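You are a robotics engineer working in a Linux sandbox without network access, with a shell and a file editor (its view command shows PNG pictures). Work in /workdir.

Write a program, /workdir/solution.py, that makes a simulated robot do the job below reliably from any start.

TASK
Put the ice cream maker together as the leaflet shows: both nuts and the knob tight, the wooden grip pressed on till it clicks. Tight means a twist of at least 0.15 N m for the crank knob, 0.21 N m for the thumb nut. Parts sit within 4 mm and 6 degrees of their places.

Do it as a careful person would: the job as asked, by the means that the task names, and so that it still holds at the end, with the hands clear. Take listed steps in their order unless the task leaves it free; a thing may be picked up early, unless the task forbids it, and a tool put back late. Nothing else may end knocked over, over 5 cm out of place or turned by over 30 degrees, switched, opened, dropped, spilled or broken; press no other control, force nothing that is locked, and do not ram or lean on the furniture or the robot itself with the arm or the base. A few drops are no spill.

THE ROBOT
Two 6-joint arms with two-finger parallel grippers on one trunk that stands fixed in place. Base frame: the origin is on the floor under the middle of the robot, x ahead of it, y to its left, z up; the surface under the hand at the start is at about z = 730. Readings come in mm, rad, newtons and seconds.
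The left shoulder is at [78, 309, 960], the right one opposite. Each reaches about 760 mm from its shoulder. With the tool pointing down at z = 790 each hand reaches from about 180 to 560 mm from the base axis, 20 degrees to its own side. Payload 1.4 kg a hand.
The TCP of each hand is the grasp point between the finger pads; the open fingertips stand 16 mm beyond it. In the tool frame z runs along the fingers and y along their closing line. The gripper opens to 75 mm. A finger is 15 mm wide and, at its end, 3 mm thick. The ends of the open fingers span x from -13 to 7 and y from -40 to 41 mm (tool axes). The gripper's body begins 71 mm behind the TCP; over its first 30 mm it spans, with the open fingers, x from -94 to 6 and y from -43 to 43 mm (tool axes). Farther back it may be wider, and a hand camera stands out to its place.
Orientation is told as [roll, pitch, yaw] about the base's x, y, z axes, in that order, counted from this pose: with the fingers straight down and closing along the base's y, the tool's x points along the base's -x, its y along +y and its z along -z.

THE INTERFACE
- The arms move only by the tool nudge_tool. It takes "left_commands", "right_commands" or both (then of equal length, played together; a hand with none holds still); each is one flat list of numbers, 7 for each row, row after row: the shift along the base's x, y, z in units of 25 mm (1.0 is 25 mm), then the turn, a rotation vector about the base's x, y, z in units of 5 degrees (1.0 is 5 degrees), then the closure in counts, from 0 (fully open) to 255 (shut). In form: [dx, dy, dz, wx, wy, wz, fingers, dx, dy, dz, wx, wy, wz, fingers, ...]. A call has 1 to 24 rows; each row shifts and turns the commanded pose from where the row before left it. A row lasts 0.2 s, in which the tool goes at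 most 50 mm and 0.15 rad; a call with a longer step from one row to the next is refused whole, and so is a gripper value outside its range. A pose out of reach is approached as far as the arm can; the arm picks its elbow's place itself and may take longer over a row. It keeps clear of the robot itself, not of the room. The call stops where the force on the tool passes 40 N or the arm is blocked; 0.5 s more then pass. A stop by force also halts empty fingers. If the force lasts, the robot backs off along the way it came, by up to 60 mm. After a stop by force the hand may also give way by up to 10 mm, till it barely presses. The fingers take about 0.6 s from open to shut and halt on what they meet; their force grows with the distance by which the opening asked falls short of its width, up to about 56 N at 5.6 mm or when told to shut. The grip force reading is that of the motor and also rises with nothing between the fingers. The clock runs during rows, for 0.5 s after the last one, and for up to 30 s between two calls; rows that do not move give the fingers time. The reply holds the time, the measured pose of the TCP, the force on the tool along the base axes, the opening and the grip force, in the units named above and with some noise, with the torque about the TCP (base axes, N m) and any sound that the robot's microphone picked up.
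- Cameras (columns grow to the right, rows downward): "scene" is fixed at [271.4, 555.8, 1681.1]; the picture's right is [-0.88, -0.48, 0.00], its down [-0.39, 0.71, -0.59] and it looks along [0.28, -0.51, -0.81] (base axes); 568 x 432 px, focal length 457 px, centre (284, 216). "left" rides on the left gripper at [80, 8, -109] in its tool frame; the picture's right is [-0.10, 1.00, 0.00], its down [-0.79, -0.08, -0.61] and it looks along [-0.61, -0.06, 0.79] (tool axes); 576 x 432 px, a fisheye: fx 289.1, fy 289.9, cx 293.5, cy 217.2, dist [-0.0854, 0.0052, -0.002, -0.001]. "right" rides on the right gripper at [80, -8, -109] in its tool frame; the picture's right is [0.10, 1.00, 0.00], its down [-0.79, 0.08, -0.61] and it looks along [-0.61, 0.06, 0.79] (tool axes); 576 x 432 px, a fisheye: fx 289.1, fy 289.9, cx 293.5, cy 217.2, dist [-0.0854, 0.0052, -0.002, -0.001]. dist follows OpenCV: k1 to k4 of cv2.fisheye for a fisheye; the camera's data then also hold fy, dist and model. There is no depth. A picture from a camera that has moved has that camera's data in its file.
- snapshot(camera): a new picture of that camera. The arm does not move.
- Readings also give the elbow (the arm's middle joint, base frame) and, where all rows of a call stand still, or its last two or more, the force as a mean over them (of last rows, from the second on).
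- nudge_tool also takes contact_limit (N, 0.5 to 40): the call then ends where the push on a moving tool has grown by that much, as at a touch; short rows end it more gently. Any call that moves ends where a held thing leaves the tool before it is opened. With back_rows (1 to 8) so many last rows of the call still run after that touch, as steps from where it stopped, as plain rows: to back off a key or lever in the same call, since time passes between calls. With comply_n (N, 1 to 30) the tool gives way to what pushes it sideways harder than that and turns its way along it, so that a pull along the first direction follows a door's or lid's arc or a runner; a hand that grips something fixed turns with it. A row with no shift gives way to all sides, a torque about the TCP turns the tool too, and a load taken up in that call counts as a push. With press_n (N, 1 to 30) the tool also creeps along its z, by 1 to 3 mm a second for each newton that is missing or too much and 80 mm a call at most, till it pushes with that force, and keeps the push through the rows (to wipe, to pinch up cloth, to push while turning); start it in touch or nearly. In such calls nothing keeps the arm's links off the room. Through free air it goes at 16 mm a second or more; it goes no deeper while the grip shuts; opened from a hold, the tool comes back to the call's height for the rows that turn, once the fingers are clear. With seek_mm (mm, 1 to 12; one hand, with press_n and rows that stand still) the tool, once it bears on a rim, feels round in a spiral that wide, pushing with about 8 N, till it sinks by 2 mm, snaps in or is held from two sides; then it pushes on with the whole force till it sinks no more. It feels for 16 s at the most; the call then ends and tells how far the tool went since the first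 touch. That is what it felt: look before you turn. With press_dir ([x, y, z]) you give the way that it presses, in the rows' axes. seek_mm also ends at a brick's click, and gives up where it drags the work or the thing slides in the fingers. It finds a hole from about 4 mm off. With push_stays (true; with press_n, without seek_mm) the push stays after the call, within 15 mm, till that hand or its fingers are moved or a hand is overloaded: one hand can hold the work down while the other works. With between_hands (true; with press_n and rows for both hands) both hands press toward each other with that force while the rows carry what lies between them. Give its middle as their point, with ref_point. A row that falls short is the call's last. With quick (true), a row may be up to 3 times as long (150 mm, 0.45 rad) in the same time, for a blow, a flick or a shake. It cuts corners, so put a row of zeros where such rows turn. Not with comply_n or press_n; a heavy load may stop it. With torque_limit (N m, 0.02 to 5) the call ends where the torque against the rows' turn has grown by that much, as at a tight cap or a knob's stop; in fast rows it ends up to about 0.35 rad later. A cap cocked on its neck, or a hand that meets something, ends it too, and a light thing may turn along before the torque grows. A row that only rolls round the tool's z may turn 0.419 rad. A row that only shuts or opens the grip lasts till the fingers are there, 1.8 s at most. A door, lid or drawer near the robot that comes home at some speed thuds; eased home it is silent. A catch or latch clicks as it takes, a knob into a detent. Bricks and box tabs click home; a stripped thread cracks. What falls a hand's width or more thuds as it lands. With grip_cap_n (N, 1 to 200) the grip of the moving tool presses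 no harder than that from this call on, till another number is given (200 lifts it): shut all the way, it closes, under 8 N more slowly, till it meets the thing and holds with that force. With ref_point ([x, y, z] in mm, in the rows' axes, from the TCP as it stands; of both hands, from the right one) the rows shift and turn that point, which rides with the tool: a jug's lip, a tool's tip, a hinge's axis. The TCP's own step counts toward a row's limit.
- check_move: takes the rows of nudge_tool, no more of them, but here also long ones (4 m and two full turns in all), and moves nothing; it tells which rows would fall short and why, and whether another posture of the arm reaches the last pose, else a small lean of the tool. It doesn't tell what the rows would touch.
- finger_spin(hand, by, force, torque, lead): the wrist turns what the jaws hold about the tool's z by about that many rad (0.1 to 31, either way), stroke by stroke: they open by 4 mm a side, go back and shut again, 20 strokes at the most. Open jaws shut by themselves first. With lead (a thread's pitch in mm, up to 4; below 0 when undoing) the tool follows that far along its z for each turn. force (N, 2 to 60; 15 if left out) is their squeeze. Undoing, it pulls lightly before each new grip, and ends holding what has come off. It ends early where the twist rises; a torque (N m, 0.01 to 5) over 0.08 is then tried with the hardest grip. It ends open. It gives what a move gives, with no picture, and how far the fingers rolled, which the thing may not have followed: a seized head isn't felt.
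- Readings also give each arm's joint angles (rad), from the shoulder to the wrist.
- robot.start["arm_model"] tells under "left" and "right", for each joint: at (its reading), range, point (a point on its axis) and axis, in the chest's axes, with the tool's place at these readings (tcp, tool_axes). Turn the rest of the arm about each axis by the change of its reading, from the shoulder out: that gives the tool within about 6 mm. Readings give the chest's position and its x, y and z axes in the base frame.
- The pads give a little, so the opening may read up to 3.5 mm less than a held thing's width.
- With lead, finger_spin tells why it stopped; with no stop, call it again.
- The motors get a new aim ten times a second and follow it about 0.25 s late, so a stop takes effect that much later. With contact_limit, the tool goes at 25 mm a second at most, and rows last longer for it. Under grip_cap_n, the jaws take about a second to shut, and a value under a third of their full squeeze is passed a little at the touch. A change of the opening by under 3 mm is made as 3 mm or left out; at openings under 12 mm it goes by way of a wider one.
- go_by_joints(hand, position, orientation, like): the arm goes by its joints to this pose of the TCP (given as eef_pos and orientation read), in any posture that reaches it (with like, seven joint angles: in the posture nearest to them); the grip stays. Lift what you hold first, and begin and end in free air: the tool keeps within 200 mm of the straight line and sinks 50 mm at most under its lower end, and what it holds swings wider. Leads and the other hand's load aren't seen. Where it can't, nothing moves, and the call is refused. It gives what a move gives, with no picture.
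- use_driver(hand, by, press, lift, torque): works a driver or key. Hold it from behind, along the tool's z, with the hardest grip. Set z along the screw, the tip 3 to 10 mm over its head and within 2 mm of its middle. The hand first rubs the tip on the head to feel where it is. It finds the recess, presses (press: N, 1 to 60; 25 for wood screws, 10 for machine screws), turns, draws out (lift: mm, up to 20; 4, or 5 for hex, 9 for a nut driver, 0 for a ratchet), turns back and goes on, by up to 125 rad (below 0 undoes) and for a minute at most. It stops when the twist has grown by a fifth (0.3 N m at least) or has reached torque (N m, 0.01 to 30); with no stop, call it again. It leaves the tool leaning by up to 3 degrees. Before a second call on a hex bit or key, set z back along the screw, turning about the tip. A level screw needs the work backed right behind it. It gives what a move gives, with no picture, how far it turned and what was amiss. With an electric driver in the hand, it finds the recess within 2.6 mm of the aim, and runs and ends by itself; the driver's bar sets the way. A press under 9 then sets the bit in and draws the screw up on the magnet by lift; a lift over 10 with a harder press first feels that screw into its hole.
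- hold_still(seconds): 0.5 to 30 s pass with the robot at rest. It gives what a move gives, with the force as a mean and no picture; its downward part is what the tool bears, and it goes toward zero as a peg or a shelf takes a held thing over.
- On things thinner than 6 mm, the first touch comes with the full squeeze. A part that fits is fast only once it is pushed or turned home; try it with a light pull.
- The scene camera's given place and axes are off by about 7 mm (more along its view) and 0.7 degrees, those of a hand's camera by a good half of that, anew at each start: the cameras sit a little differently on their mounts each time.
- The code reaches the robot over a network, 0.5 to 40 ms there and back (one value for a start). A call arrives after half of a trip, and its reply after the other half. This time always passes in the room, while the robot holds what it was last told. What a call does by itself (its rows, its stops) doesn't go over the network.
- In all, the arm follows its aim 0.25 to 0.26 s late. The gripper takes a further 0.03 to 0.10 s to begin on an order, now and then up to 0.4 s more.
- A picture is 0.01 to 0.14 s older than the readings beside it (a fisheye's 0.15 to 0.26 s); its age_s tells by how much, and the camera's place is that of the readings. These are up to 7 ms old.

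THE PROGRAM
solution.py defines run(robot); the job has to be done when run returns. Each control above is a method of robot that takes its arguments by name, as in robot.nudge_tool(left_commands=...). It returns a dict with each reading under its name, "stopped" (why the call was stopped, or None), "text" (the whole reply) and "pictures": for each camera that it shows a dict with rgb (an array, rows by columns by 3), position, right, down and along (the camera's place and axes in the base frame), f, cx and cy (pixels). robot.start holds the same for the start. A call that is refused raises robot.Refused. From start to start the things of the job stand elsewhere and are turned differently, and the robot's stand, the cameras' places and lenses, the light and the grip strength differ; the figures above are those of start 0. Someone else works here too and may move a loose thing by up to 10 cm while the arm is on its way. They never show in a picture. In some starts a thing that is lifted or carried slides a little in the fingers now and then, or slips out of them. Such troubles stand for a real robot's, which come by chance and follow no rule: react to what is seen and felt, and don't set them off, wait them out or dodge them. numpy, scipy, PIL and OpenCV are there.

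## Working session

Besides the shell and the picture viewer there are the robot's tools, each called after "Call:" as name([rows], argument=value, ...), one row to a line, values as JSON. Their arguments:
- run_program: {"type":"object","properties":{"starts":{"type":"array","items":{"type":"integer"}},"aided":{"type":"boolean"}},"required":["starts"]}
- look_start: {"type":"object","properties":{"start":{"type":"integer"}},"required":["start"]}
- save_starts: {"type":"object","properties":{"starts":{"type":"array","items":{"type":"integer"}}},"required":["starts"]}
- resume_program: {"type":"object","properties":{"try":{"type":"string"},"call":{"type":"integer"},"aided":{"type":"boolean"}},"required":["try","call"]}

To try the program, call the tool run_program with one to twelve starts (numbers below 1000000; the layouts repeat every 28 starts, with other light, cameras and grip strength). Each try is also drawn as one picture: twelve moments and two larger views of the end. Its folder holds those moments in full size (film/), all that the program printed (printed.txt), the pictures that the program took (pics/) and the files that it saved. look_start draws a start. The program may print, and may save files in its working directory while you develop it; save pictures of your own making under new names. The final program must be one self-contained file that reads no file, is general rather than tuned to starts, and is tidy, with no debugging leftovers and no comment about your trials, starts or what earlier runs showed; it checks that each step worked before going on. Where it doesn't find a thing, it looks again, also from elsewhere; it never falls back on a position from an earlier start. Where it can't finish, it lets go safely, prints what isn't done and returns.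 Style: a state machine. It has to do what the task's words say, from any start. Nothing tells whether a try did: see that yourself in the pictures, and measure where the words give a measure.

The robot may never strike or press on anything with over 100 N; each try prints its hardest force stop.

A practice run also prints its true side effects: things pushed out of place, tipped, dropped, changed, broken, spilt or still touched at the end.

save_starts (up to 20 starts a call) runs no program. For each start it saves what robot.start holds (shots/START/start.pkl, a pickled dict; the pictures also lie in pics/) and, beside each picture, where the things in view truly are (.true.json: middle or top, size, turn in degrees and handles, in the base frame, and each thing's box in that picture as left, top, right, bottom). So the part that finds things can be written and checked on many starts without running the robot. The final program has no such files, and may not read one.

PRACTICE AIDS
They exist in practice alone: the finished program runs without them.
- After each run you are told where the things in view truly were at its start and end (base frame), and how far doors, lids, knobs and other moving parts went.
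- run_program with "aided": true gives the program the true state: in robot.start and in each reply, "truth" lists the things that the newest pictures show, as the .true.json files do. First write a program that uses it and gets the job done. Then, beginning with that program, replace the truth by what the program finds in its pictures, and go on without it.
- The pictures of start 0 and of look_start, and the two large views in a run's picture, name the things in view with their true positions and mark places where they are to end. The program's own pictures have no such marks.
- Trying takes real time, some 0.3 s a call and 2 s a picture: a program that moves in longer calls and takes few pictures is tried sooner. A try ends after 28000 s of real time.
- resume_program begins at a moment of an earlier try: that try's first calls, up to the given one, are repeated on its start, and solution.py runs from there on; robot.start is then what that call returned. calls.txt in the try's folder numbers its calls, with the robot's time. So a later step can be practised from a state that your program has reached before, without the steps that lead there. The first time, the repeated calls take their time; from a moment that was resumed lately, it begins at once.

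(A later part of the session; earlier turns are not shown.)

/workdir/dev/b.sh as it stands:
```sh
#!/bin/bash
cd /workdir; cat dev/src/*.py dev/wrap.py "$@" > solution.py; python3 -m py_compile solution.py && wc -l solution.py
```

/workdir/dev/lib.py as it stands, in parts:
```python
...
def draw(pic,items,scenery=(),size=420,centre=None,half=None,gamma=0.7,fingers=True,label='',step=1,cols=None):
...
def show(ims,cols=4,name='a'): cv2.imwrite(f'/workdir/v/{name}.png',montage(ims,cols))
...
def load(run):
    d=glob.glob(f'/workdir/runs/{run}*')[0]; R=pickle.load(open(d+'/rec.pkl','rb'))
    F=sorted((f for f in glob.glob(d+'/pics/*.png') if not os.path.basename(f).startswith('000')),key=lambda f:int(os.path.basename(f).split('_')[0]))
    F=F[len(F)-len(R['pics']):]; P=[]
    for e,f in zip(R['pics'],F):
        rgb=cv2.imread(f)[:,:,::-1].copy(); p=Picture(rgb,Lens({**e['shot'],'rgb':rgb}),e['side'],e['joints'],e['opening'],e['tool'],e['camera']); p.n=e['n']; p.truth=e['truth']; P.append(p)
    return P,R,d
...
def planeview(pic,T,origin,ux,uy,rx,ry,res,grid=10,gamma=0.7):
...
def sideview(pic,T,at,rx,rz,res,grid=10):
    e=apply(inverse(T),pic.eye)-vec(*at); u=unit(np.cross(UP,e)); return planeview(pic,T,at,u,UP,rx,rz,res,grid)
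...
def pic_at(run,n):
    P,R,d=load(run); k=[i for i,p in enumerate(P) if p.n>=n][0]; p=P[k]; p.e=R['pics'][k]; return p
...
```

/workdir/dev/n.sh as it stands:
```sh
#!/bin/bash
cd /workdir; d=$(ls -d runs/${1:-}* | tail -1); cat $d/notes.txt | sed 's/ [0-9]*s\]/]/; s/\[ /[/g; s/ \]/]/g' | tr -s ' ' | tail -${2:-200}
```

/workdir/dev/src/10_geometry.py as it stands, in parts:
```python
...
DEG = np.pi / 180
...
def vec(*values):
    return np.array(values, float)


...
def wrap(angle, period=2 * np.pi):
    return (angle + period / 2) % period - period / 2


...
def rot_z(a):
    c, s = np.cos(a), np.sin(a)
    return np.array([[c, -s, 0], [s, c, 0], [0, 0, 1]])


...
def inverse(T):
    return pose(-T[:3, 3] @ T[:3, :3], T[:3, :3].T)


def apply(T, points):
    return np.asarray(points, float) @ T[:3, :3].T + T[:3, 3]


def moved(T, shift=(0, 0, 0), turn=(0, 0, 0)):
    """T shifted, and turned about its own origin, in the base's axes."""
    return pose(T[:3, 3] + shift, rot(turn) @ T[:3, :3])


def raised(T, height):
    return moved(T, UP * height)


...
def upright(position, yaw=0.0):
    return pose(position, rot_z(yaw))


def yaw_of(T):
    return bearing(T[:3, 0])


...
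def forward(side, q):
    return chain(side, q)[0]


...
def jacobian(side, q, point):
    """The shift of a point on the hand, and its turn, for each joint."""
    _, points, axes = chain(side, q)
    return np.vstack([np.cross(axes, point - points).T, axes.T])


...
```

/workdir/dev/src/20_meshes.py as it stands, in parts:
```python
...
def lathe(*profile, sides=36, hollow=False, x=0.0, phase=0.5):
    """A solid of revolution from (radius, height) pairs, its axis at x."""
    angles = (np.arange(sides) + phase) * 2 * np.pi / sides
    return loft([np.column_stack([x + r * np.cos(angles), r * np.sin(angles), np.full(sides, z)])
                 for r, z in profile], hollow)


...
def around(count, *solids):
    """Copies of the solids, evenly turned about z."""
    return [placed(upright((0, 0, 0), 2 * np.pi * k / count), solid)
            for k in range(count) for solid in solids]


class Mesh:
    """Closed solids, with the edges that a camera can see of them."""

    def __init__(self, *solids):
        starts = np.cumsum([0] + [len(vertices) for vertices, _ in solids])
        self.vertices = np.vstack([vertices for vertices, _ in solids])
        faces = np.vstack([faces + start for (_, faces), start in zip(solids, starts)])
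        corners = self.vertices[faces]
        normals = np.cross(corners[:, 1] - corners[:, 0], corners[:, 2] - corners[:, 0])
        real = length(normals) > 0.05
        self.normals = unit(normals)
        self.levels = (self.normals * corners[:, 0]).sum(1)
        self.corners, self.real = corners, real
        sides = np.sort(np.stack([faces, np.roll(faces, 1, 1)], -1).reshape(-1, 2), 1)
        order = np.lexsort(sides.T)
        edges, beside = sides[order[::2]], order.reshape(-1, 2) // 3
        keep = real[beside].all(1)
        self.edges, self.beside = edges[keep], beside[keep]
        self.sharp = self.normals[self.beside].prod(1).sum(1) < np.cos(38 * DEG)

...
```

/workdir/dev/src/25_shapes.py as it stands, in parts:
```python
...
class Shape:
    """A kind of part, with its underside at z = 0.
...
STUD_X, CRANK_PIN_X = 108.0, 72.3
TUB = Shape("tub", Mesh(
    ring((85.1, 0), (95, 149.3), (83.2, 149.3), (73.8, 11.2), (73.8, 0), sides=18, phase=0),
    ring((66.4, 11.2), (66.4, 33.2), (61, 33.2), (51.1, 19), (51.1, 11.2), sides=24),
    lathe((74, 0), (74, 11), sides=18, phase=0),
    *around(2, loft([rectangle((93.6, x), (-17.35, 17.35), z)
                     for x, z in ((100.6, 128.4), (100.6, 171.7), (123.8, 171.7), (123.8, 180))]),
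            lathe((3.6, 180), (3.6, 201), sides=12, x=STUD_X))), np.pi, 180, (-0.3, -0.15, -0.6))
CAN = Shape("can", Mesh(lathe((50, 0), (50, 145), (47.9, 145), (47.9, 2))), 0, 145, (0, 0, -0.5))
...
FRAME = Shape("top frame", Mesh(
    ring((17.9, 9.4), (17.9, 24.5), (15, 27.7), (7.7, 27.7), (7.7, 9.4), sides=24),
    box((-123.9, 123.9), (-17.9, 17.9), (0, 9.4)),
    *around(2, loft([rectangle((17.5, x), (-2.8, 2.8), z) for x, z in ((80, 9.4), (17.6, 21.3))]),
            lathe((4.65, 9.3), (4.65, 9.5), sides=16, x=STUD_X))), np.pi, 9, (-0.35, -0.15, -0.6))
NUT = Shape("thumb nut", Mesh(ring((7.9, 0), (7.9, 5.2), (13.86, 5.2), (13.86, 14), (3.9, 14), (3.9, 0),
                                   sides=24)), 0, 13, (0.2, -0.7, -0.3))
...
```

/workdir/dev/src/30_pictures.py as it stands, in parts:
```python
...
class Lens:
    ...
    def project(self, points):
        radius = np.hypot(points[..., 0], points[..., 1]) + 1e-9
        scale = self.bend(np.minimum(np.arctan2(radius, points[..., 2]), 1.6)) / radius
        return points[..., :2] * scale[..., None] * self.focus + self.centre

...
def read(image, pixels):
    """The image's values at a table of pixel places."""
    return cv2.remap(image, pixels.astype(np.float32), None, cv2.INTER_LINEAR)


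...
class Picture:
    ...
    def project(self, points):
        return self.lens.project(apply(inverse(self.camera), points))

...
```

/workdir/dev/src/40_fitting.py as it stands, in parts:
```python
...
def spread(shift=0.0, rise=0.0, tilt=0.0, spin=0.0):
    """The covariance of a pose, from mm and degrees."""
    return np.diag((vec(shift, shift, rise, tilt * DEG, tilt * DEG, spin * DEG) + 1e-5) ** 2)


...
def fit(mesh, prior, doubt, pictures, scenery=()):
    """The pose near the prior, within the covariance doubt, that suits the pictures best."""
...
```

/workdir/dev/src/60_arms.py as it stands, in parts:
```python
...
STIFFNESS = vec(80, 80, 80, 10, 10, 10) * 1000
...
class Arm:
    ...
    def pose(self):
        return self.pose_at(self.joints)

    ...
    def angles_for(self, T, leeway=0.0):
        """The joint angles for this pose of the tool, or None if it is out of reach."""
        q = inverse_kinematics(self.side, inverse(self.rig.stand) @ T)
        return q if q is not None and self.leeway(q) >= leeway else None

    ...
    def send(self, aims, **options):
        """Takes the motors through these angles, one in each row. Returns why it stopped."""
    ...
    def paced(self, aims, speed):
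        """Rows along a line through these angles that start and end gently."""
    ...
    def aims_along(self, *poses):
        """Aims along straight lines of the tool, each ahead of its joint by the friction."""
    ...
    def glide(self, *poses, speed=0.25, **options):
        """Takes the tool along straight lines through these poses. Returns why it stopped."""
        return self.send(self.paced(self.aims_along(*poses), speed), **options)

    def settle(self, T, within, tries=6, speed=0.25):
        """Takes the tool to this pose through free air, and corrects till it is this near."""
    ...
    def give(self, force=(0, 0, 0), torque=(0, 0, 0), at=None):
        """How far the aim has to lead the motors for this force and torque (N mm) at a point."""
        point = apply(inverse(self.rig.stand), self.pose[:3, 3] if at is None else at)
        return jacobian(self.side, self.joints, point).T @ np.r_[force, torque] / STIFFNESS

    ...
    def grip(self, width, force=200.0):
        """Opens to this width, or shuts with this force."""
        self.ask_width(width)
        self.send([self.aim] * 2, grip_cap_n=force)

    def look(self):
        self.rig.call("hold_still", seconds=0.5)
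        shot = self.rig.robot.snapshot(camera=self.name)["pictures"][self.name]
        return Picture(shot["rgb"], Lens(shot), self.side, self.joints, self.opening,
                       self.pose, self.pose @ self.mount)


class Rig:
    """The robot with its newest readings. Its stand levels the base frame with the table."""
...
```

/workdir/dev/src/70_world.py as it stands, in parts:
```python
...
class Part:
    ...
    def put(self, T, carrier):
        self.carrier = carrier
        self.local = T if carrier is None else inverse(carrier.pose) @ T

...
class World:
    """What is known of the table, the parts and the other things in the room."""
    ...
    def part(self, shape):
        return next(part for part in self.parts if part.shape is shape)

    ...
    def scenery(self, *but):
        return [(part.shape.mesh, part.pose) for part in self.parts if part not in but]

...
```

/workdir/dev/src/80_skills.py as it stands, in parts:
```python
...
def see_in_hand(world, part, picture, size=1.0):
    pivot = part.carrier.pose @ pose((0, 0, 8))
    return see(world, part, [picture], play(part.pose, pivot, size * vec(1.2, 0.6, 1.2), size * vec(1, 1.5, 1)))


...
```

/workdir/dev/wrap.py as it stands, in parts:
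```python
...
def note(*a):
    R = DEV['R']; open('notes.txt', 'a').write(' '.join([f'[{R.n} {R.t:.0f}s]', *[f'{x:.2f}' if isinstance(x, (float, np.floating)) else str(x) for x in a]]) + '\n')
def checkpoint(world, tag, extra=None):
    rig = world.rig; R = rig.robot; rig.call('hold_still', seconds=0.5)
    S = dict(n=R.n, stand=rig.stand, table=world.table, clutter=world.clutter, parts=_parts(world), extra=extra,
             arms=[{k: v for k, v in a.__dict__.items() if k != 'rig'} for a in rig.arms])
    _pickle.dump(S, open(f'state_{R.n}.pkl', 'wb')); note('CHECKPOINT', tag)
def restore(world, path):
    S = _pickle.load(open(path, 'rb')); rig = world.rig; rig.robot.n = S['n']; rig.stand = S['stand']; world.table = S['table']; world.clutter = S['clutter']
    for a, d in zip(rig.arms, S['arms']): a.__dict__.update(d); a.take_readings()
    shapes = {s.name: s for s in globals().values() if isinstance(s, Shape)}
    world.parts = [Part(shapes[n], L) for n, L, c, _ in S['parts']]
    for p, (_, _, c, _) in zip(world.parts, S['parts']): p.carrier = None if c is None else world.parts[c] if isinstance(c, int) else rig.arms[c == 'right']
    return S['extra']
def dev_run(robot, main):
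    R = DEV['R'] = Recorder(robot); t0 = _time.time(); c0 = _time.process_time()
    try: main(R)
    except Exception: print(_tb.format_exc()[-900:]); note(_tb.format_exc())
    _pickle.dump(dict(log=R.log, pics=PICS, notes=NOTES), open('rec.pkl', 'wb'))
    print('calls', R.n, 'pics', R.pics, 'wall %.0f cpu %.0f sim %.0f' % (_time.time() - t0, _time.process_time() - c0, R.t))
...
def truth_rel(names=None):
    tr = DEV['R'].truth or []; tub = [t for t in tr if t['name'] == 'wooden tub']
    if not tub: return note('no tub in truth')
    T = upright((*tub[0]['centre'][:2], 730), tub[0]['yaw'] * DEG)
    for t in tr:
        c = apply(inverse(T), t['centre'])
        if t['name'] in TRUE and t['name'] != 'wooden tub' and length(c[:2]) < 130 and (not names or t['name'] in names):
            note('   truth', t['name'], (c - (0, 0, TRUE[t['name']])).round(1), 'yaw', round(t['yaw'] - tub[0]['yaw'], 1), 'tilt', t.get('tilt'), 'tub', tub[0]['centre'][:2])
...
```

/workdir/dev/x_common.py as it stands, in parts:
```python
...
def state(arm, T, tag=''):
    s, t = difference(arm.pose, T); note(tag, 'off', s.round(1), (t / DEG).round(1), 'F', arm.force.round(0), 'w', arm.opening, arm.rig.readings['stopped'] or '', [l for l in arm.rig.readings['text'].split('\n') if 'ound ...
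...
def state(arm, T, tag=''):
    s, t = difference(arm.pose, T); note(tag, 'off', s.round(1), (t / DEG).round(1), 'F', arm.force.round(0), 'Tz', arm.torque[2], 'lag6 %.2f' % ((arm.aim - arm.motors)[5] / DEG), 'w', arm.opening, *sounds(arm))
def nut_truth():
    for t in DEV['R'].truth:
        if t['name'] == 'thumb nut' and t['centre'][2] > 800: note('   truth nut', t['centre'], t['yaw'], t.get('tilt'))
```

```bash
cd /workdir; dev/n.sh
```

```text
[263] seek off [0.9 0.7 -2.2] [-0.8 -0.7 -0.2] F [2. -1. 12.] Tz 0.01 lag6 0.29 w 26.40
[265] truth nut [387.0, 133.0, 938.0] -115.00 1
[266] spin off [-1.6 1.2 -27.9] [-2.2 1.1 -56.] F [-1. 0. -1.] Tz 0.02 lag6 52.10 w 75.00
[268] truth nut [386.0, 147.0, 932.0] 173.00 47
[269] spin off [-3.1 4.3 -36.4] [-1.8 1.1 -29.8] F [-2. 2. -1.] Tz -0.04 lag6 27.75 w 74.70
[271] truth nut [386.0, 146.0, 932.0] 170.00 47
[272] spin off [-7.4 0.9 -52.1] [-4. -1. -59.4] F [-2. 1. -0.] Tz -0.02 lag6 55.38 w 75.00
[274] truth nut [381.0, 149.0, 932.0] 166.00 47
```

```bash
cd /workdir; cat > dev/t.py <<'E'
exec(open('/workdir/dev/lib.py').read())
P,R,d=load('023')
for n,name,kw,e in R['log']:
    if name!='snapshot' and name!='hold_still': print(n,name,[l for l in e['text'].split('\n') if l.split(':')[0] not in e and 'joints allow' not in l], e['stopped'])
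ims=[]
for run,n in (('021',249),('021',253),('021',268),('023',265),('023',268),('022',274)):
    p=pic_at(run,n); c=p.project(apply(p.tool,(0,0,18)))
    ims.append(draw(p,[],centre=c,half=70,size=500,label=f'{run} {n}'))
show(ims,3)
E
python3 dev/t.py
```

```text
263 nudge_tool [] None
266 finger_spin [] the twist at the wrist rose to the torque asked for
269 finger_spin [] the twist at the wrist rose to the torque asked for
272 finger_spin [] the twist at the wrist rose to the torque asked for
```

View /workdir/v/a.png

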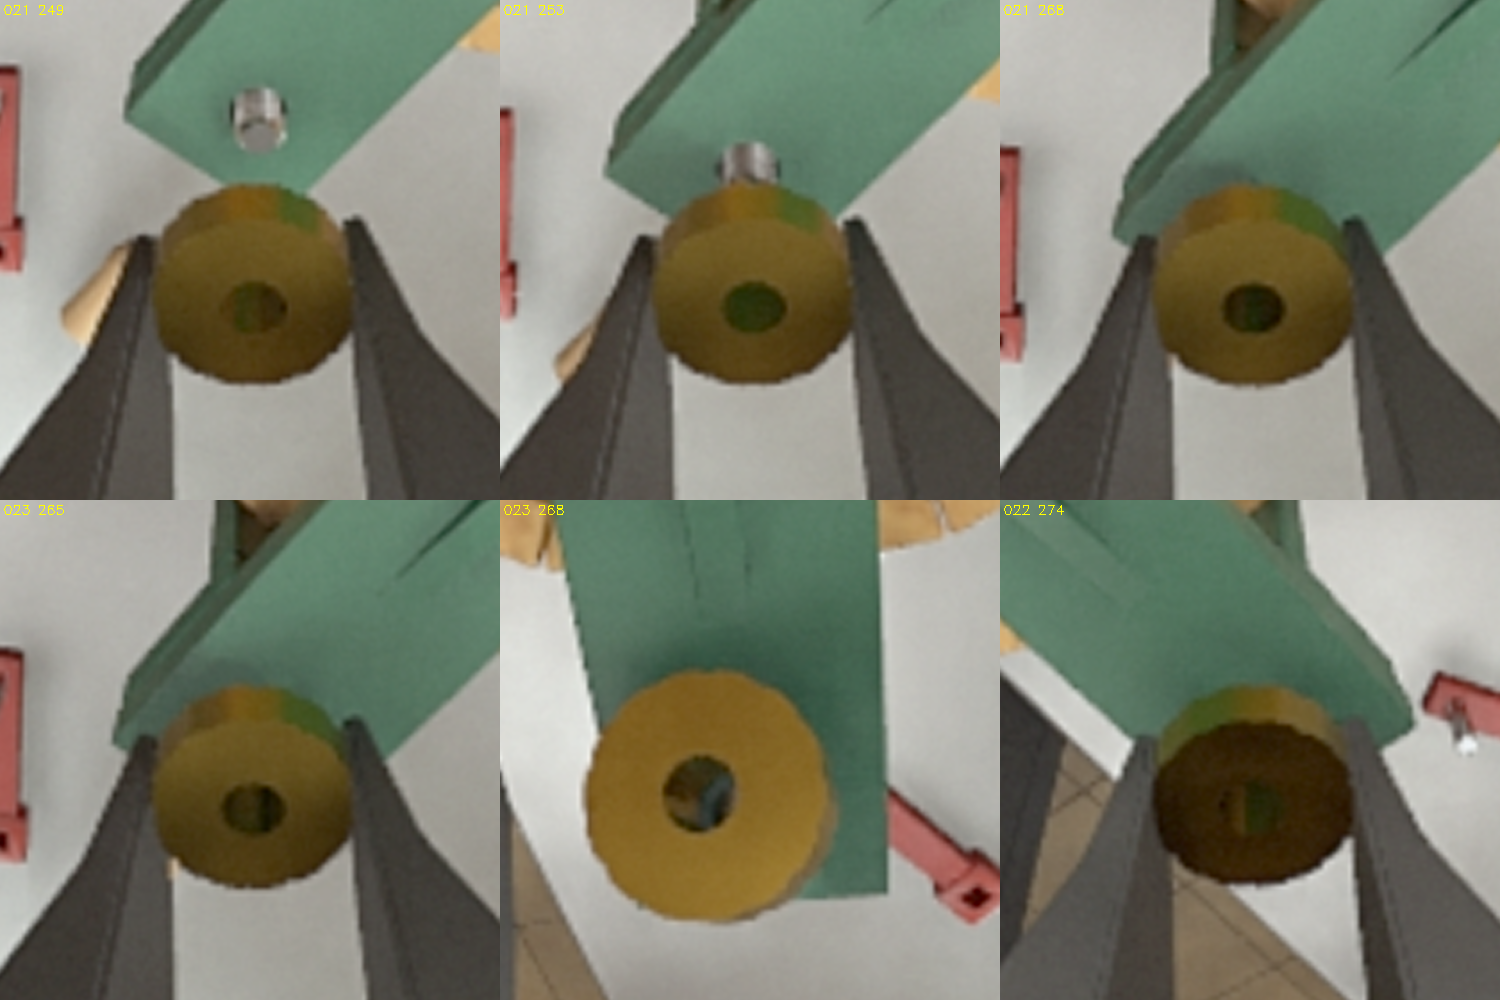

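```bash
cd /workdir; cat > dev/t.py <<'E'
exec(open('/workdir/dev/lib.py').read())
d=glob.glob('/workdir/runs/023*')[0]; R=pickle.load(open(d+'/rec.pkl','rb'))
for n,name,kw,e in R['log'][:4]:
    if name in('nudge_tool','finger_spin'): print(n,name,e['text'][:1500], [k for k in e if not k.startswith(('left','right'))])
E
python3 dev/t.py; tail -14 runs/023_start1/calls.txt
```

```text
263 nudge_tool time: 346.5
left_eef_pos: [391.2, 135.2, 947.4]
left_orientation: [-0.03, 0.04, -0.805]
left_ft_force: [2.1, -1.4, 11.6]
left_mean force: [-0.6, -0.18, 8.64]
left_torque: [-0.01, 0.01, 0.01]
left_gripper_width: 26.4
left_gripper_force: 26.3
left_joint angles: [0.492, 0.607, 0.0, 1.169, 1.412, 1.555, -0.312]
left_elbow: [210.0, 219.0, 1177.1]
right_eef_pos: [237.5, -451.1, 1049.7]
right_orientation: [-0.007, -0.436, -0.697]
right_ft_force: [0.3, 0.4, 0.3]
right_mean force: [0.03, 0.0, 0.02]
right_torque: [0.01, 0.02, 0.01]
right_gripper_width: 75.0
right_gripper_force: 0.0
right_joint angles: [-0.7, -0.342, 0.0, 1.841, 1.204, 1.576, -0.003]
right_elbow: [8.0, -256.0, 1209.1]
left joints allow a turn about the tool's z of: [1.745, -2.443]
the left tool went since the first touch: [0.2, 0.5, -0.5]
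chest position: [-0.1, -0.2, 959.9]
chest axes: [[1.0, 0.0, 0.0002], [0.0, 1.0, 0.0], [-0.0002, 0.0, 1.0]] ['stopped', 'text', 'time', 'the left tool went since the first touch', 'chest position', 'chest axes', 'truth']
266 finger_spin time: 406.1
left_eef_pos: [389.8, 134.3, 920.6]
left_orientation: [-0.075, -0.012, -1.777]
left_ft_force: [-1.0, 0.4, -1.1]
left_mean force: [-0.71, 0.39, -0.31]
left_torque: [0.02, 0.01, 0.02]
left_gripper_width: 75.0
left_gripper_force: 0.1
left_joint angles: [0.56, 0.508, 0.0, 1.421, 1.279, 1.534, -1.216]
left_elbow: [186.1, 220.9, 1191.2]
right_eef_pos: [237.7, -451.0, 1049.8]
right_orientation: [-0.005, -0.438, -0.697]
right_ft_force: [-0.4, 0.5, 0.2]
right_mean force: [-0.08, 0.07, 0.16]
right_torque: [0.02, 0.02, 0.02]
right_gripper_width: 75.0
right_gripper_force: 0.1
right_joint angles: [-0.7, -0.342, 0.0, 1.841, 1.204, 1.574, -0.003]
right_elbow: [7.1, -256.1, 1209.0]
chest position: [0.0, -0.2, 959.9]
chest axes: [[1.0, 0.0, 0.0], [0.0, 1.0, 0.0], [0.0, 0.0, 1.0]]
fingers rolled: 1.204
strokes: 3
stopped: the twist at the wrist rose to the torque asked for ['stopped', 'text', 'time', 'chest position', 'chest axes', 'fingers rolled', 'strokes', 'truth']
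261 328.1 s nudge_tool
262 329.1 s hold_still
263 346.5 s nudge_tool
264 347.5 s hold_still
265 347.5 s snapshot
266 406.1 s finger_spin
267 407.1 s hold_still
268 407.1 s snapshot
269 458.8 s finger_spin
270 459.8 s hold_still
271 459.8 s snapshot
272 502.2 s finger_spin
273 503.2 s hold_still
274 503.3 s snapshot
```

```bash
cd /workdir; cat > dev/t.py <<'E'
exec(open('/workdir/dev/lib.py').read())
p=pic_at('021',249); F={f[0]:f[2] for f in p.e['fits']}; Tf=[T for a,_,_,T in p.e['parts'] if a=='top frame'][0]
r=fit(FRAME.mesh,Tf,spread(1.5,1,0.2,0.5),[p],[(NUT.mesh,F['thumb nut'])]); print(r.support,(inverse(F['tub'])@r.pose)[:3,3])
S=r.pose@pose((-108,0,-181)); print(apply(inverse(S),p.eye))
ims=[sideview(p,S,(0,0,0),(-10,10),(185,210),0.04,2),planeview(p,S,(0,0,201),(1,0,0),(0,1,0),(-10,10),(-10,10),0.04,2),planeview(p,S,(0,0,190.4),(1,0,0),(0,1,0),(-20,20),(-20,20),0.07,4)]
show(ims,3)
E
python3 dev/t.py
```

```text
0.6285523079967082 [ -0.37  -0.43 181.75]
[ 65.83  61.15 347.6 ]
```

View /workdir/v/a.png

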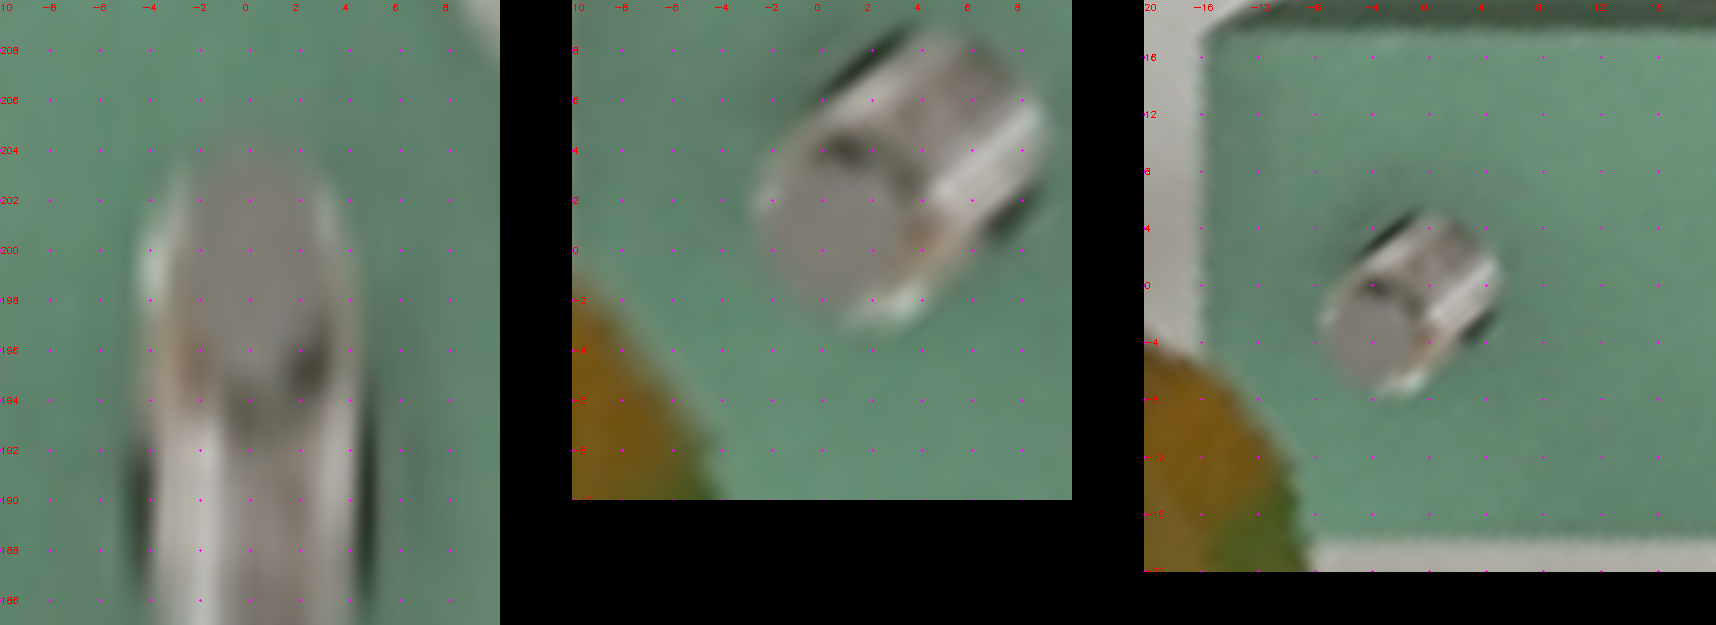

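```bash
cd /workdir; python3 - <<'E'
import re
f='dev/src/25_shapes.py'; s=open(f).read()
s=s.replace("""            lathe((3.6, 180), (3.6, 201), sides=12, x=STUD_X))), np.pi""","""            lathe((4, 180), (4, 199.8), (2.8, 201), sides=16, x=STUD_X))), np.pi""")
s=s.replace("lathe((4.65, 9.3), (4.65, 9.5)","lathe((4.8, 9.3), (4.8, 9.5)")
open(f,'w').write(s)
f='dev/src/20_meshes.py'; s=open(f).read()
s=s.replace("""    def __init__(self, *solids):
""","""    def __init__(self, *solids):
        self.solids = solids
""")
open(f,'w').write(s)
E
cat >> dev/x_common.py <<'E'
STUDDED = Shape('studded', Mesh(*FRAME.mesh.solids, *around(2, lathe((4, 9.4), (4, 18.8), (2.8, 20), sides=16, x=STUD_X))), np.pi, 0, (0, 0, 0))
def tap(arm, T, force=4.0, up=3.0):
    arm.settle(raised(T, up), 0.7, 3)
    aims = arm.aims_along(T); aims[-1] += arm.give((0, 0, -force))
    return arm.send(arm.paced(aims, 0.1))
E
cat > dev/x3.py <<'E'
def main(robot):
    world = DEV['world'] = World(Rig(robot)); restore(world, '/workdir/runs/021_start1/state_262.pkl')
    arm = world.rig.arms[0]; part = world.parts[6]; T0 = arm.pose; rig = world.rig; frame = world.part(FRAME)
    arm.settle(raised(T0, 24), 2, 2); p = arm.look(); see_in_hand(world, part, p, 0.5)
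    r = fit(STUDDED.mesh, frame.pose, spread(1.5, 1.2, 0.2, 0.5), [p], world.scenery(frame, world.part(TUB)))
    stud = apply(r.pose, (-108, 0, 20)); note(r.support, stud, 'was', apply(world.part(TUB).pose, (-108, 0, 201)))
    seat = upright(stud, yaw_of(part.pose)); T = seat @ inverse(part.local)
    arm.settle(raised(T, 5), 1, 3)
    for k, (dx, dy) in enumerate([(0, 0)] * 3 + [(r * np.cos(a), r * np.sin(a)) for r in (1.2, 2.4) for a in np.arange(6) * np.pi / 3]):
        tap(arm, moved(T, (dx, dy, 0)), 6); note('tap', vec(dx, dy), part.pose[:3, 3] - stud, arm.force)
        if k == 0: checkpoint(world, 'tap', (stud, T))
    arm.look(); nut_truth()
def run(robot): dev_run(robot, main)
E
dev/b.sh dev/x_common.py dev/x3.py
```

```text
1476 solution.py
```

Call:
resume_program(try="021_start1", call=262, aided=true)

```text
start 1: the program ran to its end; ended at 329 s after 0 calls; force stops 0; side effects: ice nut2 is still touched; picture: runs/024_start1/film.png
truly, at the start (base frame, mm): wooden tub middle [386.0, 239.0, 830.0], turned -88.0 degrees; cream can middle [428.0, 446.0, 802.0], turned 165.0 degrees; dasher middle [706.0, 438.0, 842.0], turned -7.0 degrees; can lid middle [394.0, 655.0, 744.0], turned -6.0 degrees; top frame middle [541.0, -122.0, 744.0], turned 87.0 degrees; white bushing middle [368.0, -225.0, 734.0], turned -146.0 degrees; crank middle [403.0, -30.0, 748.0], turned 123.0 degrees; thumb nut middle [631.0, 299.0, 737.0], turned 93.0 degrees; thumb nut middle [330.0, -37.0, 737.0], turned -127.0 degrees; crank knob middle [331.0, -170.0, 739.0], turned -72.0 degrees; wooden grip middle [474.0, -43.0, 742.0], turned -89.0 degrees
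truly, at the end (base frame, mm): wooden tub middle [386.0, 239.0, 830.0], turned -88.0 degrees; cream can middle [387.0, 239.0, 814.0], turned 152.0 degrees; dasher middle [388.0, 238.0, 858.0], turned -26.0 degrees; can lid middle [388.0, 239.0, 893.0], turned -47.0 degrees; top frame middle [387.0, 239.0, 925.0], turned 92.0 degrees; white bushing middle [368.0, -225.0, 734.0], turned -146.0 degrees; crank middle [403.0, -30.0, 748.0], turned 123.0 degrees; thumb nut middle [631.0, 299.0, 737.0], turned 93.0 degrees; thumb nut middle [387.0, 132.0, 939.0], turned -114.0 degrees; crank knob middle [331.0, -170.0, 739.0], turned -72.0 degrees; wooden grip middle [474.0, -43.0, 742.0], turned -89.0 degrees
 call last):
  File "solution.py", line 1399, in dev_run
    try: main(R)
         ~~~~^^^
  File "solution.py", line 1467, in main
    arm.settle(raised(T0, 24), 2, 2); p = arm.look(); see_in_hand(world, part, p, 0.5)
    ~~~~~~~~~~^^^^^^^^^^^^^^^^^^^^^^
  File "solution.py", line 947, in settle
    stopped = self.glide(T, speed=speed)
  File "solution.py", line 942, in glide
    return self.send(self.paced(self.aims_along(*poses), speed), **options)
                                ~~~~~~~~~~~~~~~^^^^^^^^
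  File "solution.py", line 935, in aims_along
    path += [self.motors_for(moved(a, k * shift, k * turn)) + slack for k in np.linspace(0, 1, count + 1)[1:]]
             ~~~~~~~~~~~~~~~^^^^^^^^^^^^^^^^^^^^^^^^^^^^^^^
  File "solution.py", line 892, in motors_for
    raise Setback(f"a pose is out of the {self.name} arm's reach")
<run_path>.Setback: a pose is out of the left arm's reach

calls 262 pics 0 wall 0 cpu 0 sim 0
```

```bash
cd /workdir; dev/n.sh
```

```text
[262] Traceback (most recent call last):
 File "solution.py", line 1399, in dev_run
 try: main(R)
 ~~~~^^^
 File "solution.py", line 1467, in main
 arm.settle(raised(T0, 24), 2, 2); p = arm.look(); see_in_hand(world, part, p, 0.5)
 ~~~~~~~~~~^^^^^^^^^^^^^^^^^^^^^^
 File "solution.py", line 947, in settle
 stopped = self.glide(T, speed=speed)
 File "solution.py", line 942, in glide
 return self.send(self.paced(self.aims_along(*poses), speed), **options)
 ~~~~~~~~~~~~~~~^^^^^^^^
 File "solution.py", line 935, in aims_along
 path += [self.motors_for(moved(a, k * shift, k * turn)) + slack for k in np.linspace(0, 1, count + 1)[1:]]
 ~~~~~~~~~~~~~~~^^^^^^^^^^^^^^^^^^^^^^^^^^^^^^^
 File "solution.py", line 892, in motors_for
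 raise Setback(f"a pose is out of the {self.name} arm's reach")
<run_path>.Setback: a pose is out of the left arm's reach
```

```bash
cd /workdir; sed -i 's/arm.settle(raised(T0, 24), 2, 2)/arm.settle(arm.within_reach(raised(T0, 24)), 2, 2)/' dev/x3.py; dev/b.sh dev/x_common.py dev/x3.py
```

```text
1476 solution.py
```

Call:
resume_program(try="021_start1", call=262, aided=true)

```text
start 1: the program ran to its end; ended at 418 s after 65 calls; force stops 0; side effects: ice nut2 is still touched; picture: runs/025_start1/film.png
truly, at the start (base frame, mm): wooden tub middle [386.0, 239.0, 830.0], turned -88.0 degrees; cream can middle [428.0, 446.0, 802.0], turned 165.0 degrees; dasher middle [706.0, 438.0, 842.0], turned -7.0 degrees; can lid middle [394.0, 655.0, 744.0], turned -6.0 degrees; top frame middle [541.0, -122.0, 744.0], turned 87.0 degrees; white bushing middle [368.0, -225.0, 734.0], turned -146.0 degrees; crank middle [403.0, -30.0, 748.0], turned 123.0 degrees; thumb nut middle [631.0, 299.0, 737.0], turned 93.0 degrees; thumb nut middle [330.0, -37.0, 737.0], turned -127.0 degrees; crank knob middle [331.0, -170.0, 739.0], turned -72.0 degrees; wooden grip middle [474.0, -43.0, 742.0], turned -89.0 degrees
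truly, at the end (base frame, mm): wooden tub middle [387.0, 238.0, 830.0], turned -87.0 degrees; cream can middle [387.0, 237.0, 814.0], turned 152.0 degrees; dasher middle [388.0, 236.0, 858.0], turned -25.0 degrees; can lid middle [388.0, 236.0, 893.0], turned -47.0 degrees; top frame middle [387.0, 237.0, 925.0], turned 93.0 degrees; white bushing middle [368.0, -225.0, 734.0], turned -146.0 degrees; crank middle [403.0, -30.0, 748.0], turned 123.0 degrees; thumb nut middle [631.0, 299.0, 737.0], turned 93.0 degrees; thumb nut middle [392.0, 130.0, 935.0], turned -116.0 degrees; crank knob middle [331.0, -170.0, 739.0], turned -72.0 degrees; wooden grip middle [474.0, -43.0, 742.0], turned -89.0 degrees
calls 327 pics 2 wall 173 cpu 0 sim 418
```

```bash
cd /workdir; dev/n.sh
```

```text
[265] see thumb nut held 0.61 108 [0. -0. -0.] [0. 0.1 -0.]
[265] 0.65 [388.46 120.1 933.24] was [386.32 120.57 932.74]
[272] tap [0. 0.] [0.5 -0.28 -2.2] [1.5 -1.4 6.2]
[273] CHECKPOINT tap
[276] tap [0. 0.] [0.78 -1.26 -3.04] [1.8 -1.6 4.2]
[280] tap [0. 0.] [1.06 -1.39 -2.99] [-0.2 0.9 2.9]
[284] tap [1.2 0.] [1.96 -1.26 -2.89] [2.6 -1.1 5.5]
[288] tap [0.6 1.04] [-0.13 0.56 -0.88] [-2.2 1.3 4.7]
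[292] tap [-0.6 1.04] [1.21 -0.89 -3.12] [2.6 -1. 5.7]
[296] tap [-1.2 0.] [-1.23 -0.86 -0.92] [-0.7 -0.4 6.3]
[300] tap [-0.6 -1.04] [-1.24 -1.28 -0.65] [2. -0.9 6.4]
[302] tap [0.6 -1.04] [1.25 -1.38 -3.36] [1.5 -0.7 7.4]
[306] tap [2.4 0.] [3.83 -1.06 -0.32] [2.3 -1.4 6.5]
[309] tap [1.2 2.08] [0.22 2.62 -0.92] [-1. 0.5 5.]
[313] tap [-1.2 2.08] [-0.81 1. -0.74] [3.1 -0.8 8.]
[317] tap [-2.4 0.] [-2.66 -0.52 -0.78] [-0.1 0.1 4.3]
[321] tap [-1.2 -2.08] [-1.08 -1.92 -1.04] [-0.4 0.4 7.2]
[325] tap [1.2 -2.08] [1.38 -1.71 -3.08] [0.2 -0.6 3.7]
[327] truth nut [392.0, 130.0, 935.0] -116.00 0
```

```bash
cd /workdir; cat >> dev/x_common.py <<'E'
def spun(T, C, a): return pose(C) @ pose(rotation=rot_z(a)) @ pose(-C) @ T
def roll_range(arm, T, C):
    ends = []
    for way in (-1, 1):
        a = 0
        while abs(a) < 4 and arm.angles_for(spun(T, C, a + way * 0.05), 5 * DEG) is not None: a += way * 0.05
        ends.append(a)
    return ends
def roll(arm, T, C, a0, a1, force=0, dz=0, speed=1.0, **kw):
    n = int(abs(a1 - a0) / 0.1) + 1
    aims = arm.aims_along(*[raised(spun(T, C, a0 + (a1 - a0) * k / n), dz * k / n) for k in range(1, n + 1)])
    for k, q in enumerate(aims): aims[k] = q + jacobian(arm.side, q, forward(arm.side, q)[:3, 3])[:3].T @ vec(0, 0, -force) / STIFFNESS
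    return arm.send(arm.paced(aims, speed), **kw)
def rolled(arm, T): return wrap(yaw_of(arm.pose) - yaw_of(T))
E
cat > dev/x3.py <<'E'
def main(robot):
    world = DEV['world'] = World(Rig(robot)); stud, T = restore(world, '/workdir/runs/025_start1/state_273.pkl')
    arm = world.rig.arms[0]; part = world.parts[6]; rig = world.rig; frame = world.part(FRAME)
    for k in range(5):
        tap(arm, moved(T, (0.4, -0.4, -2.5)), 4, 5.5); note('tap', part.pose[:3, 3] - stud, arm.force)
        if (part.pose[:3, 3] - stud)[2] < -2.5: break
    checkpoint(world, 'sunk', (stud, T))
    C = part.pose[:3, 3]; T = arm.pose; lo, hi = roll_range(arm, T, C); note('range', lo / DEG, hi / DEG); a = 0; total = 0
    for k in range(6):
        T[2, 3] = arm.pose[2, 3]
        s = roll(arm, T, C, a, lo, 2, speed=0.7, torque_limit=0.2); total += a - rolled(arm, T); state(arm, spun(T, C, lo), f'stroke {k} {s} total {total/DEG:.0f} z {arm.pose[2,3]:.1f}')
        if k == 0:
            arm.glide(raised(arm.pose, 5)); state(arm, spun(T, C, lo), 'pull')
            if arm.pose[2, 3] - T[2, 3] > 3: break
        arm.glide(arm.pose); p = arm.look(); nut_truth(); see_in_hand(world, part, p); note('nut z', part.pose[2, 3] - stud[2])
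        if s: break
        T[2, 3] = arm.pose[2, 3]; part.put(part.pose, None); T[2, 3] = part.pose[2, 3] + 19.2
        arm.grip(40); roll(arm, T, C, lo, hi); a = rolled(arm, T); state(arm, spun(T, C, hi), 'back'); arm.grip(0, 30); part.put(part.pose, arm)
    checkpoint(world, 'spun', (stud, T, C))
def run(robot): dev_run(robot, main)
E
dev/b.sh dev/x_common.py dev/x3.py
```

```text
1497 solution.py
```

Call:
resume_program(try="025_start1", call=273, aided=true)

```text
start 1: the program ran to its end; ended at 501 s after 67 calls; force stops 0; side effects: ice nut2 is still touched; picture: runs/026_start1/film.png
truly, at the start (base frame, mm): wooden tub middle [386.0, 239.0, 830.0], turned -88.0 degrees; cream can middle [428.0, 446.0, 802.0], turned 165.0 degrees; dasher middle [706.0, 438.0, 842.0], turned -7.0 degrees; can lid middle [394.0, 655.0, 744.0], turned -6.0 degrees; top frame middle [541.0, -122.0, 744.0], turned 87.0 degrees; white bushing middle [368.0, -225.0, 734.0], turned -146.0 degrees; crank middle [403.0, -30.0, 748.0], turned 123.0 degrees; thumb nut middle [631.0, 299.0, 737.0], turned 93.0 degrees; thumb nut middle [330.0, -37.0, 737.0], turned -127.0 degrees; crank knob middle [331.0, -170.0, 739.0], turned -72.0 degrees; wooden grip middle [474.0, -43.0, 742.0], turned -89.0 degrees
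truly, at the end (base frame, mm): wooden tub middle [386.0, 238.0, 830.0], turned -87.0 degrees; cream can middle [387.0, 238.0, 814.0], turned 152.0 degrees; dasher middle [387.0, 237.0, 858.0], turned -25.0 degrees; can lid middle [388.0, 238.0, 893.0], turned -47.0 degrees; top frame middle [387.0, 238.0, 925.0], turned 92.0 degrees; white bushing middle [368.0, -225.0, 734.0], turned -146.0 degrees; crank middle [403.0, -30.0, 748.0], turned 123.0 degrees; thumb nut middle [631.0, 299.0, 737.0], turned 93.0 degrees; thumb nut middle [391.0, 130.0, 931.0], turned 48.0 degrees; crank knob middle [331.0, -170.0, 739.0], turned -72.0 degrees; wooden grip middle [474.0, -43.0, 742.0], turned -89.0 degrees
calls 340 pics 6 wall 334 cpu 1 sim 501
```

```bash
cd /workdir; dev/n.sh
```

```text
[277] tap [0.09 -0.35 -2.49] [1.7 -0.6 5.5]
[281] tap [1.51 -1.78 -0.23] [1.7 -0.8 4.3]
[284] tap [0.41 -1.64 -2.82] [3.2 -0.9 4.8]
[285] CHECKPOINT sunk
[285] range -97.40 137.51
[286] stroke 0 None total 97 z 946.5 off [-0.9 0.5 -0.1] [0.1 0.4 0.9] F [1. -0. 2.] Tz 0.01 lag6 -1.11 w 26.40
[287] pull off [-0.4 1.6 0.4] [0.2 0.5 0.9] F [-0. 0. -6.] Tz -0.06 lag6 0.03 w 26.40
[290] truth nut [391.0, 131.0, 935.0] 145.00 0
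[290] see thumb nut held 0.61 111 [0.7 0.5 0.1] [0.2 -0.7 0.]
[290] nut z -2.84
[293] back off [-0.3 2.2 1.4] [0.1 0.2 -0.1] F [3. -1. 0.] Tz -0.01 lag6 0.58 w 40.30
[296] stroke 1 None total 331 z 950.0 off [-0.4 0.8 -1.4] [0.3 0.3 0.6] F [0. -2. 0.] Tz 0.03 lag6 -0.78 w 26.40
[299] truth nut [391.0, 131.0, 934.0] -93.00 0
[299] see thumb nut held 0.63 108 [0.1 -1. 0.4] [0.1 -0.6 -0.1]
[299] nut z -3.88
[302] back off [-1. 3.1 0.9] [0.1 0.3 -0.1] F [2. -1. 1.] Tz -0.04 lag6 0.74 w 40.30
[305] stroke 2 None total 565 z 948.3 off [-0.8 1.3 -1.1] [0.3 0.6 0.6] F [1. -2. 0.] Tz 0.04 lag6 -0.62 w 26.70
[308] truth nut [391.0, 131.0, 933.0] 30.00 0
[308] see thumb nut held 0.62 116 [0.4 -0.9 0.5] [0.5 -0.9 -0.1]
[308] nut z -4.49
[311] back off [1.2 2.2 1.8] [-0. 0.2 0.1] F [3. -0. 1.] Tz -0.02 lag6 0.59 w 39.70
[314] stroke 3 None total 800 z 948.4 off [-0.6 0.9 -1.4] [0.4 0.5 0.2] F [2. -1. 1.] Tz 0.04 lag6 -0.36 w 26.70
[317] truth nut [391.0, 131.0, 933.0] 154.00 0
[317] see thumb nut held 0.66 113 [0.2 -0.4 0.4] [0.3 -1.2 -0.1]
[317] nut z -5.32
[320] back off [-0.5 2.6 2.2] [-0. 0.3 -0.2] F [2. -0. 0.] Tz -0.03 lag6 0.79 w 39.70
[323] stroke 4 None total 1034 z 947.8 off [-0.3 1.4 -1.5] [0.2 0.7 0.4] F [-1. 0. 0.] Tz 0.08 lag6 -0.36 w 27.00
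[326] truth nut [391.0, 131.0, 932.0] -81.00 0
[326] see thumb nut held 0.63 112 [0.4 -0.4 0.2] [0.4 -1.1 -0.1]
[326] nut z -6.34
[329] back off [0.3 2.1 1.8] [0.1 0.3 -0.] F [0. -0. 0.] Tz 0.00 lag6 0.56 w 40.00
[332] stroke 5 None total 1268 z 946.7 off [-0.1 0.6 -1.3] [0.6 0.6 0.6] F [2. -1. 1.] Tz 0.04 lag6 -0.77 w 26.70
[335] truth nut [391.0, 131.0, 931.0] 48.00 0
[335] see thumb nut held 0.59 105 [0.7 -0.7 0.3] [0.3 -0.7 -0.]
[335] nut z -7.38
[338] back off [0.7 1.5 2.4] [0.1 0.1 -0.1] F [3. -1. 0.] Tz -0.01 lag6 0.51 w 39.70
[340] CHECKPOINT spun
```

```bash
cd /workdir; cat > dev/x3.py <<'E'
def main(robot):
    world = DEV['world'] = World(Rig(robot)); stud, T, C = restore(world, '/workdir/runs/026_start1/state_340.pkl')
    arm = world.rig.arms[0]; part = world.parts[6]; rig = world.rig; frame = world.part(FRAME)
    lo, hi = -97.4 * DEG, 137.5 * DEG; total = 1268 * DEG; a = rolled(arm, T)
    for k in range(6):
        T[2, 3] = arm.pose[2, 3]
        s = roll(arm, T, C, a, lo, 0, speed=0.7, torque_limit=0.15); total += a - rolled(arm, T); state(arm, spun(T, C, lo), f'stroke {k} {s} total {total/DEG:.0f} z {arm.pose[2,3]:.1f}')
        if s: break
        T[2, 3] = part.pose[2, 3] + 17.2; part.put(part.pose, None)
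        arm.grip(40); roll(arm, T, C, lo, hi); a = rolled(arm, T); arm.grip(0, 30); part.put(part.pose, arm)
    p = arm.look(); nut_truth(); see_in_hand(world, part, p); note('nut z', part.pose[2, 3] - stud[2])
    checkpoint(world, 'seated', (stud, T, C))
    arm.grip(0, 56); T1 = arm.pose; m0 = arm.motors
    for t in (0, 100, 200, 300, 400, 500, 0):
        arm.send([arm.motors + arm.give(torque=(0, 0, -t), at=C)] * 3); state(arm, T1, f'torque {t} moved {(arm.motors - m0) / DEG}')
    arm.look(); nut_truth(); truth_rel(['top frame'])
    for t in (100, 200, 250, 300, 350, 400, 450, 500):
        arm.send([arm.motors + arm.give(torque=(0, 0, t), at=C)] * 3); state(arm, T1, f'undo {t} moved {(arm.motors - m0) / DEG}')
def run(robot): dev_run(robot, main)
E
dev/b.sh dev/x_common.py dev/x3.py
```

```text
1496 solution.py
```

Call:
resume_program(try="026_start1", call=340, aided=true)

```text
start 1: the program ran to its end; ended at 602 s after 41 calls; force stops 0; side effects: ice nut2 is still touched; picture: runs/027_start1/film.png
truly, at the start (base frame, mm): wooden tub middle [386.0, 239.0, 830.0], turned -88.0 degrees; cream can middle [428.0, 446.0, 802.0], turned 165.0 degrees; dasher middle [706.0, 438.0, 842.0], turned -7.0 degrees; can lid middle [394.0, 655.0, 744.0], turned -6.0 degrees; top frame middle [541.0, -122.0, 744.0], turned 87.0 degrees; white bushing middle [368.0, -225.0, 734.0], turned -146.0 degrees; crank middle [403.0, -30.0, 748.0], turned 123.0 degrees; thumb nut middle [631.0, 299.0, 737.0], turned 93.0 degrees; thumb nut middle [330.0, -37.0, 737.0], turned -127.0 degrees; crank knob middle [331.0, -170.0, 739.0], turned -72.0 degrees; wooden grip middle [474.0, -43.0, 742.0], turned -89.0 degrees
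truly, at the end (base frame, mm): wooden tub middle [387.0, 238.0, 830.0], turned -87.0 degrees; cream can middle [387.0, 237.0, 814.0], turned 152.0 degrees; dasher middle [388.0, 237.0, 858.0], turned -25.0 degrees; can lid middle [388.0, 238.0, 893.0], turned -47.0 degrees; top frame middle [387.0, 238.0, 925.0], turned 93.0 degrees; white bushing middle [368.0, -225.0, 734.0], turned -146.0 degrees; crank middle [403.0, -30.0, 748.0], turned 123.0 degrees; thumb nut middle [631.0, 299.0, 737.0], turned 93.0 degrees; thumb nut middle [392.0, 130.0, 928.0], turned -125.0 degrees; crank knob middle [331.0, -170.0, 739.0], turned -72.0 degrees; wooden grip middle [474.0, -43.0, 742.0], turned -89.0 degrees
calls 381 pics 2 wall 259 cpu 1 sim 602
```

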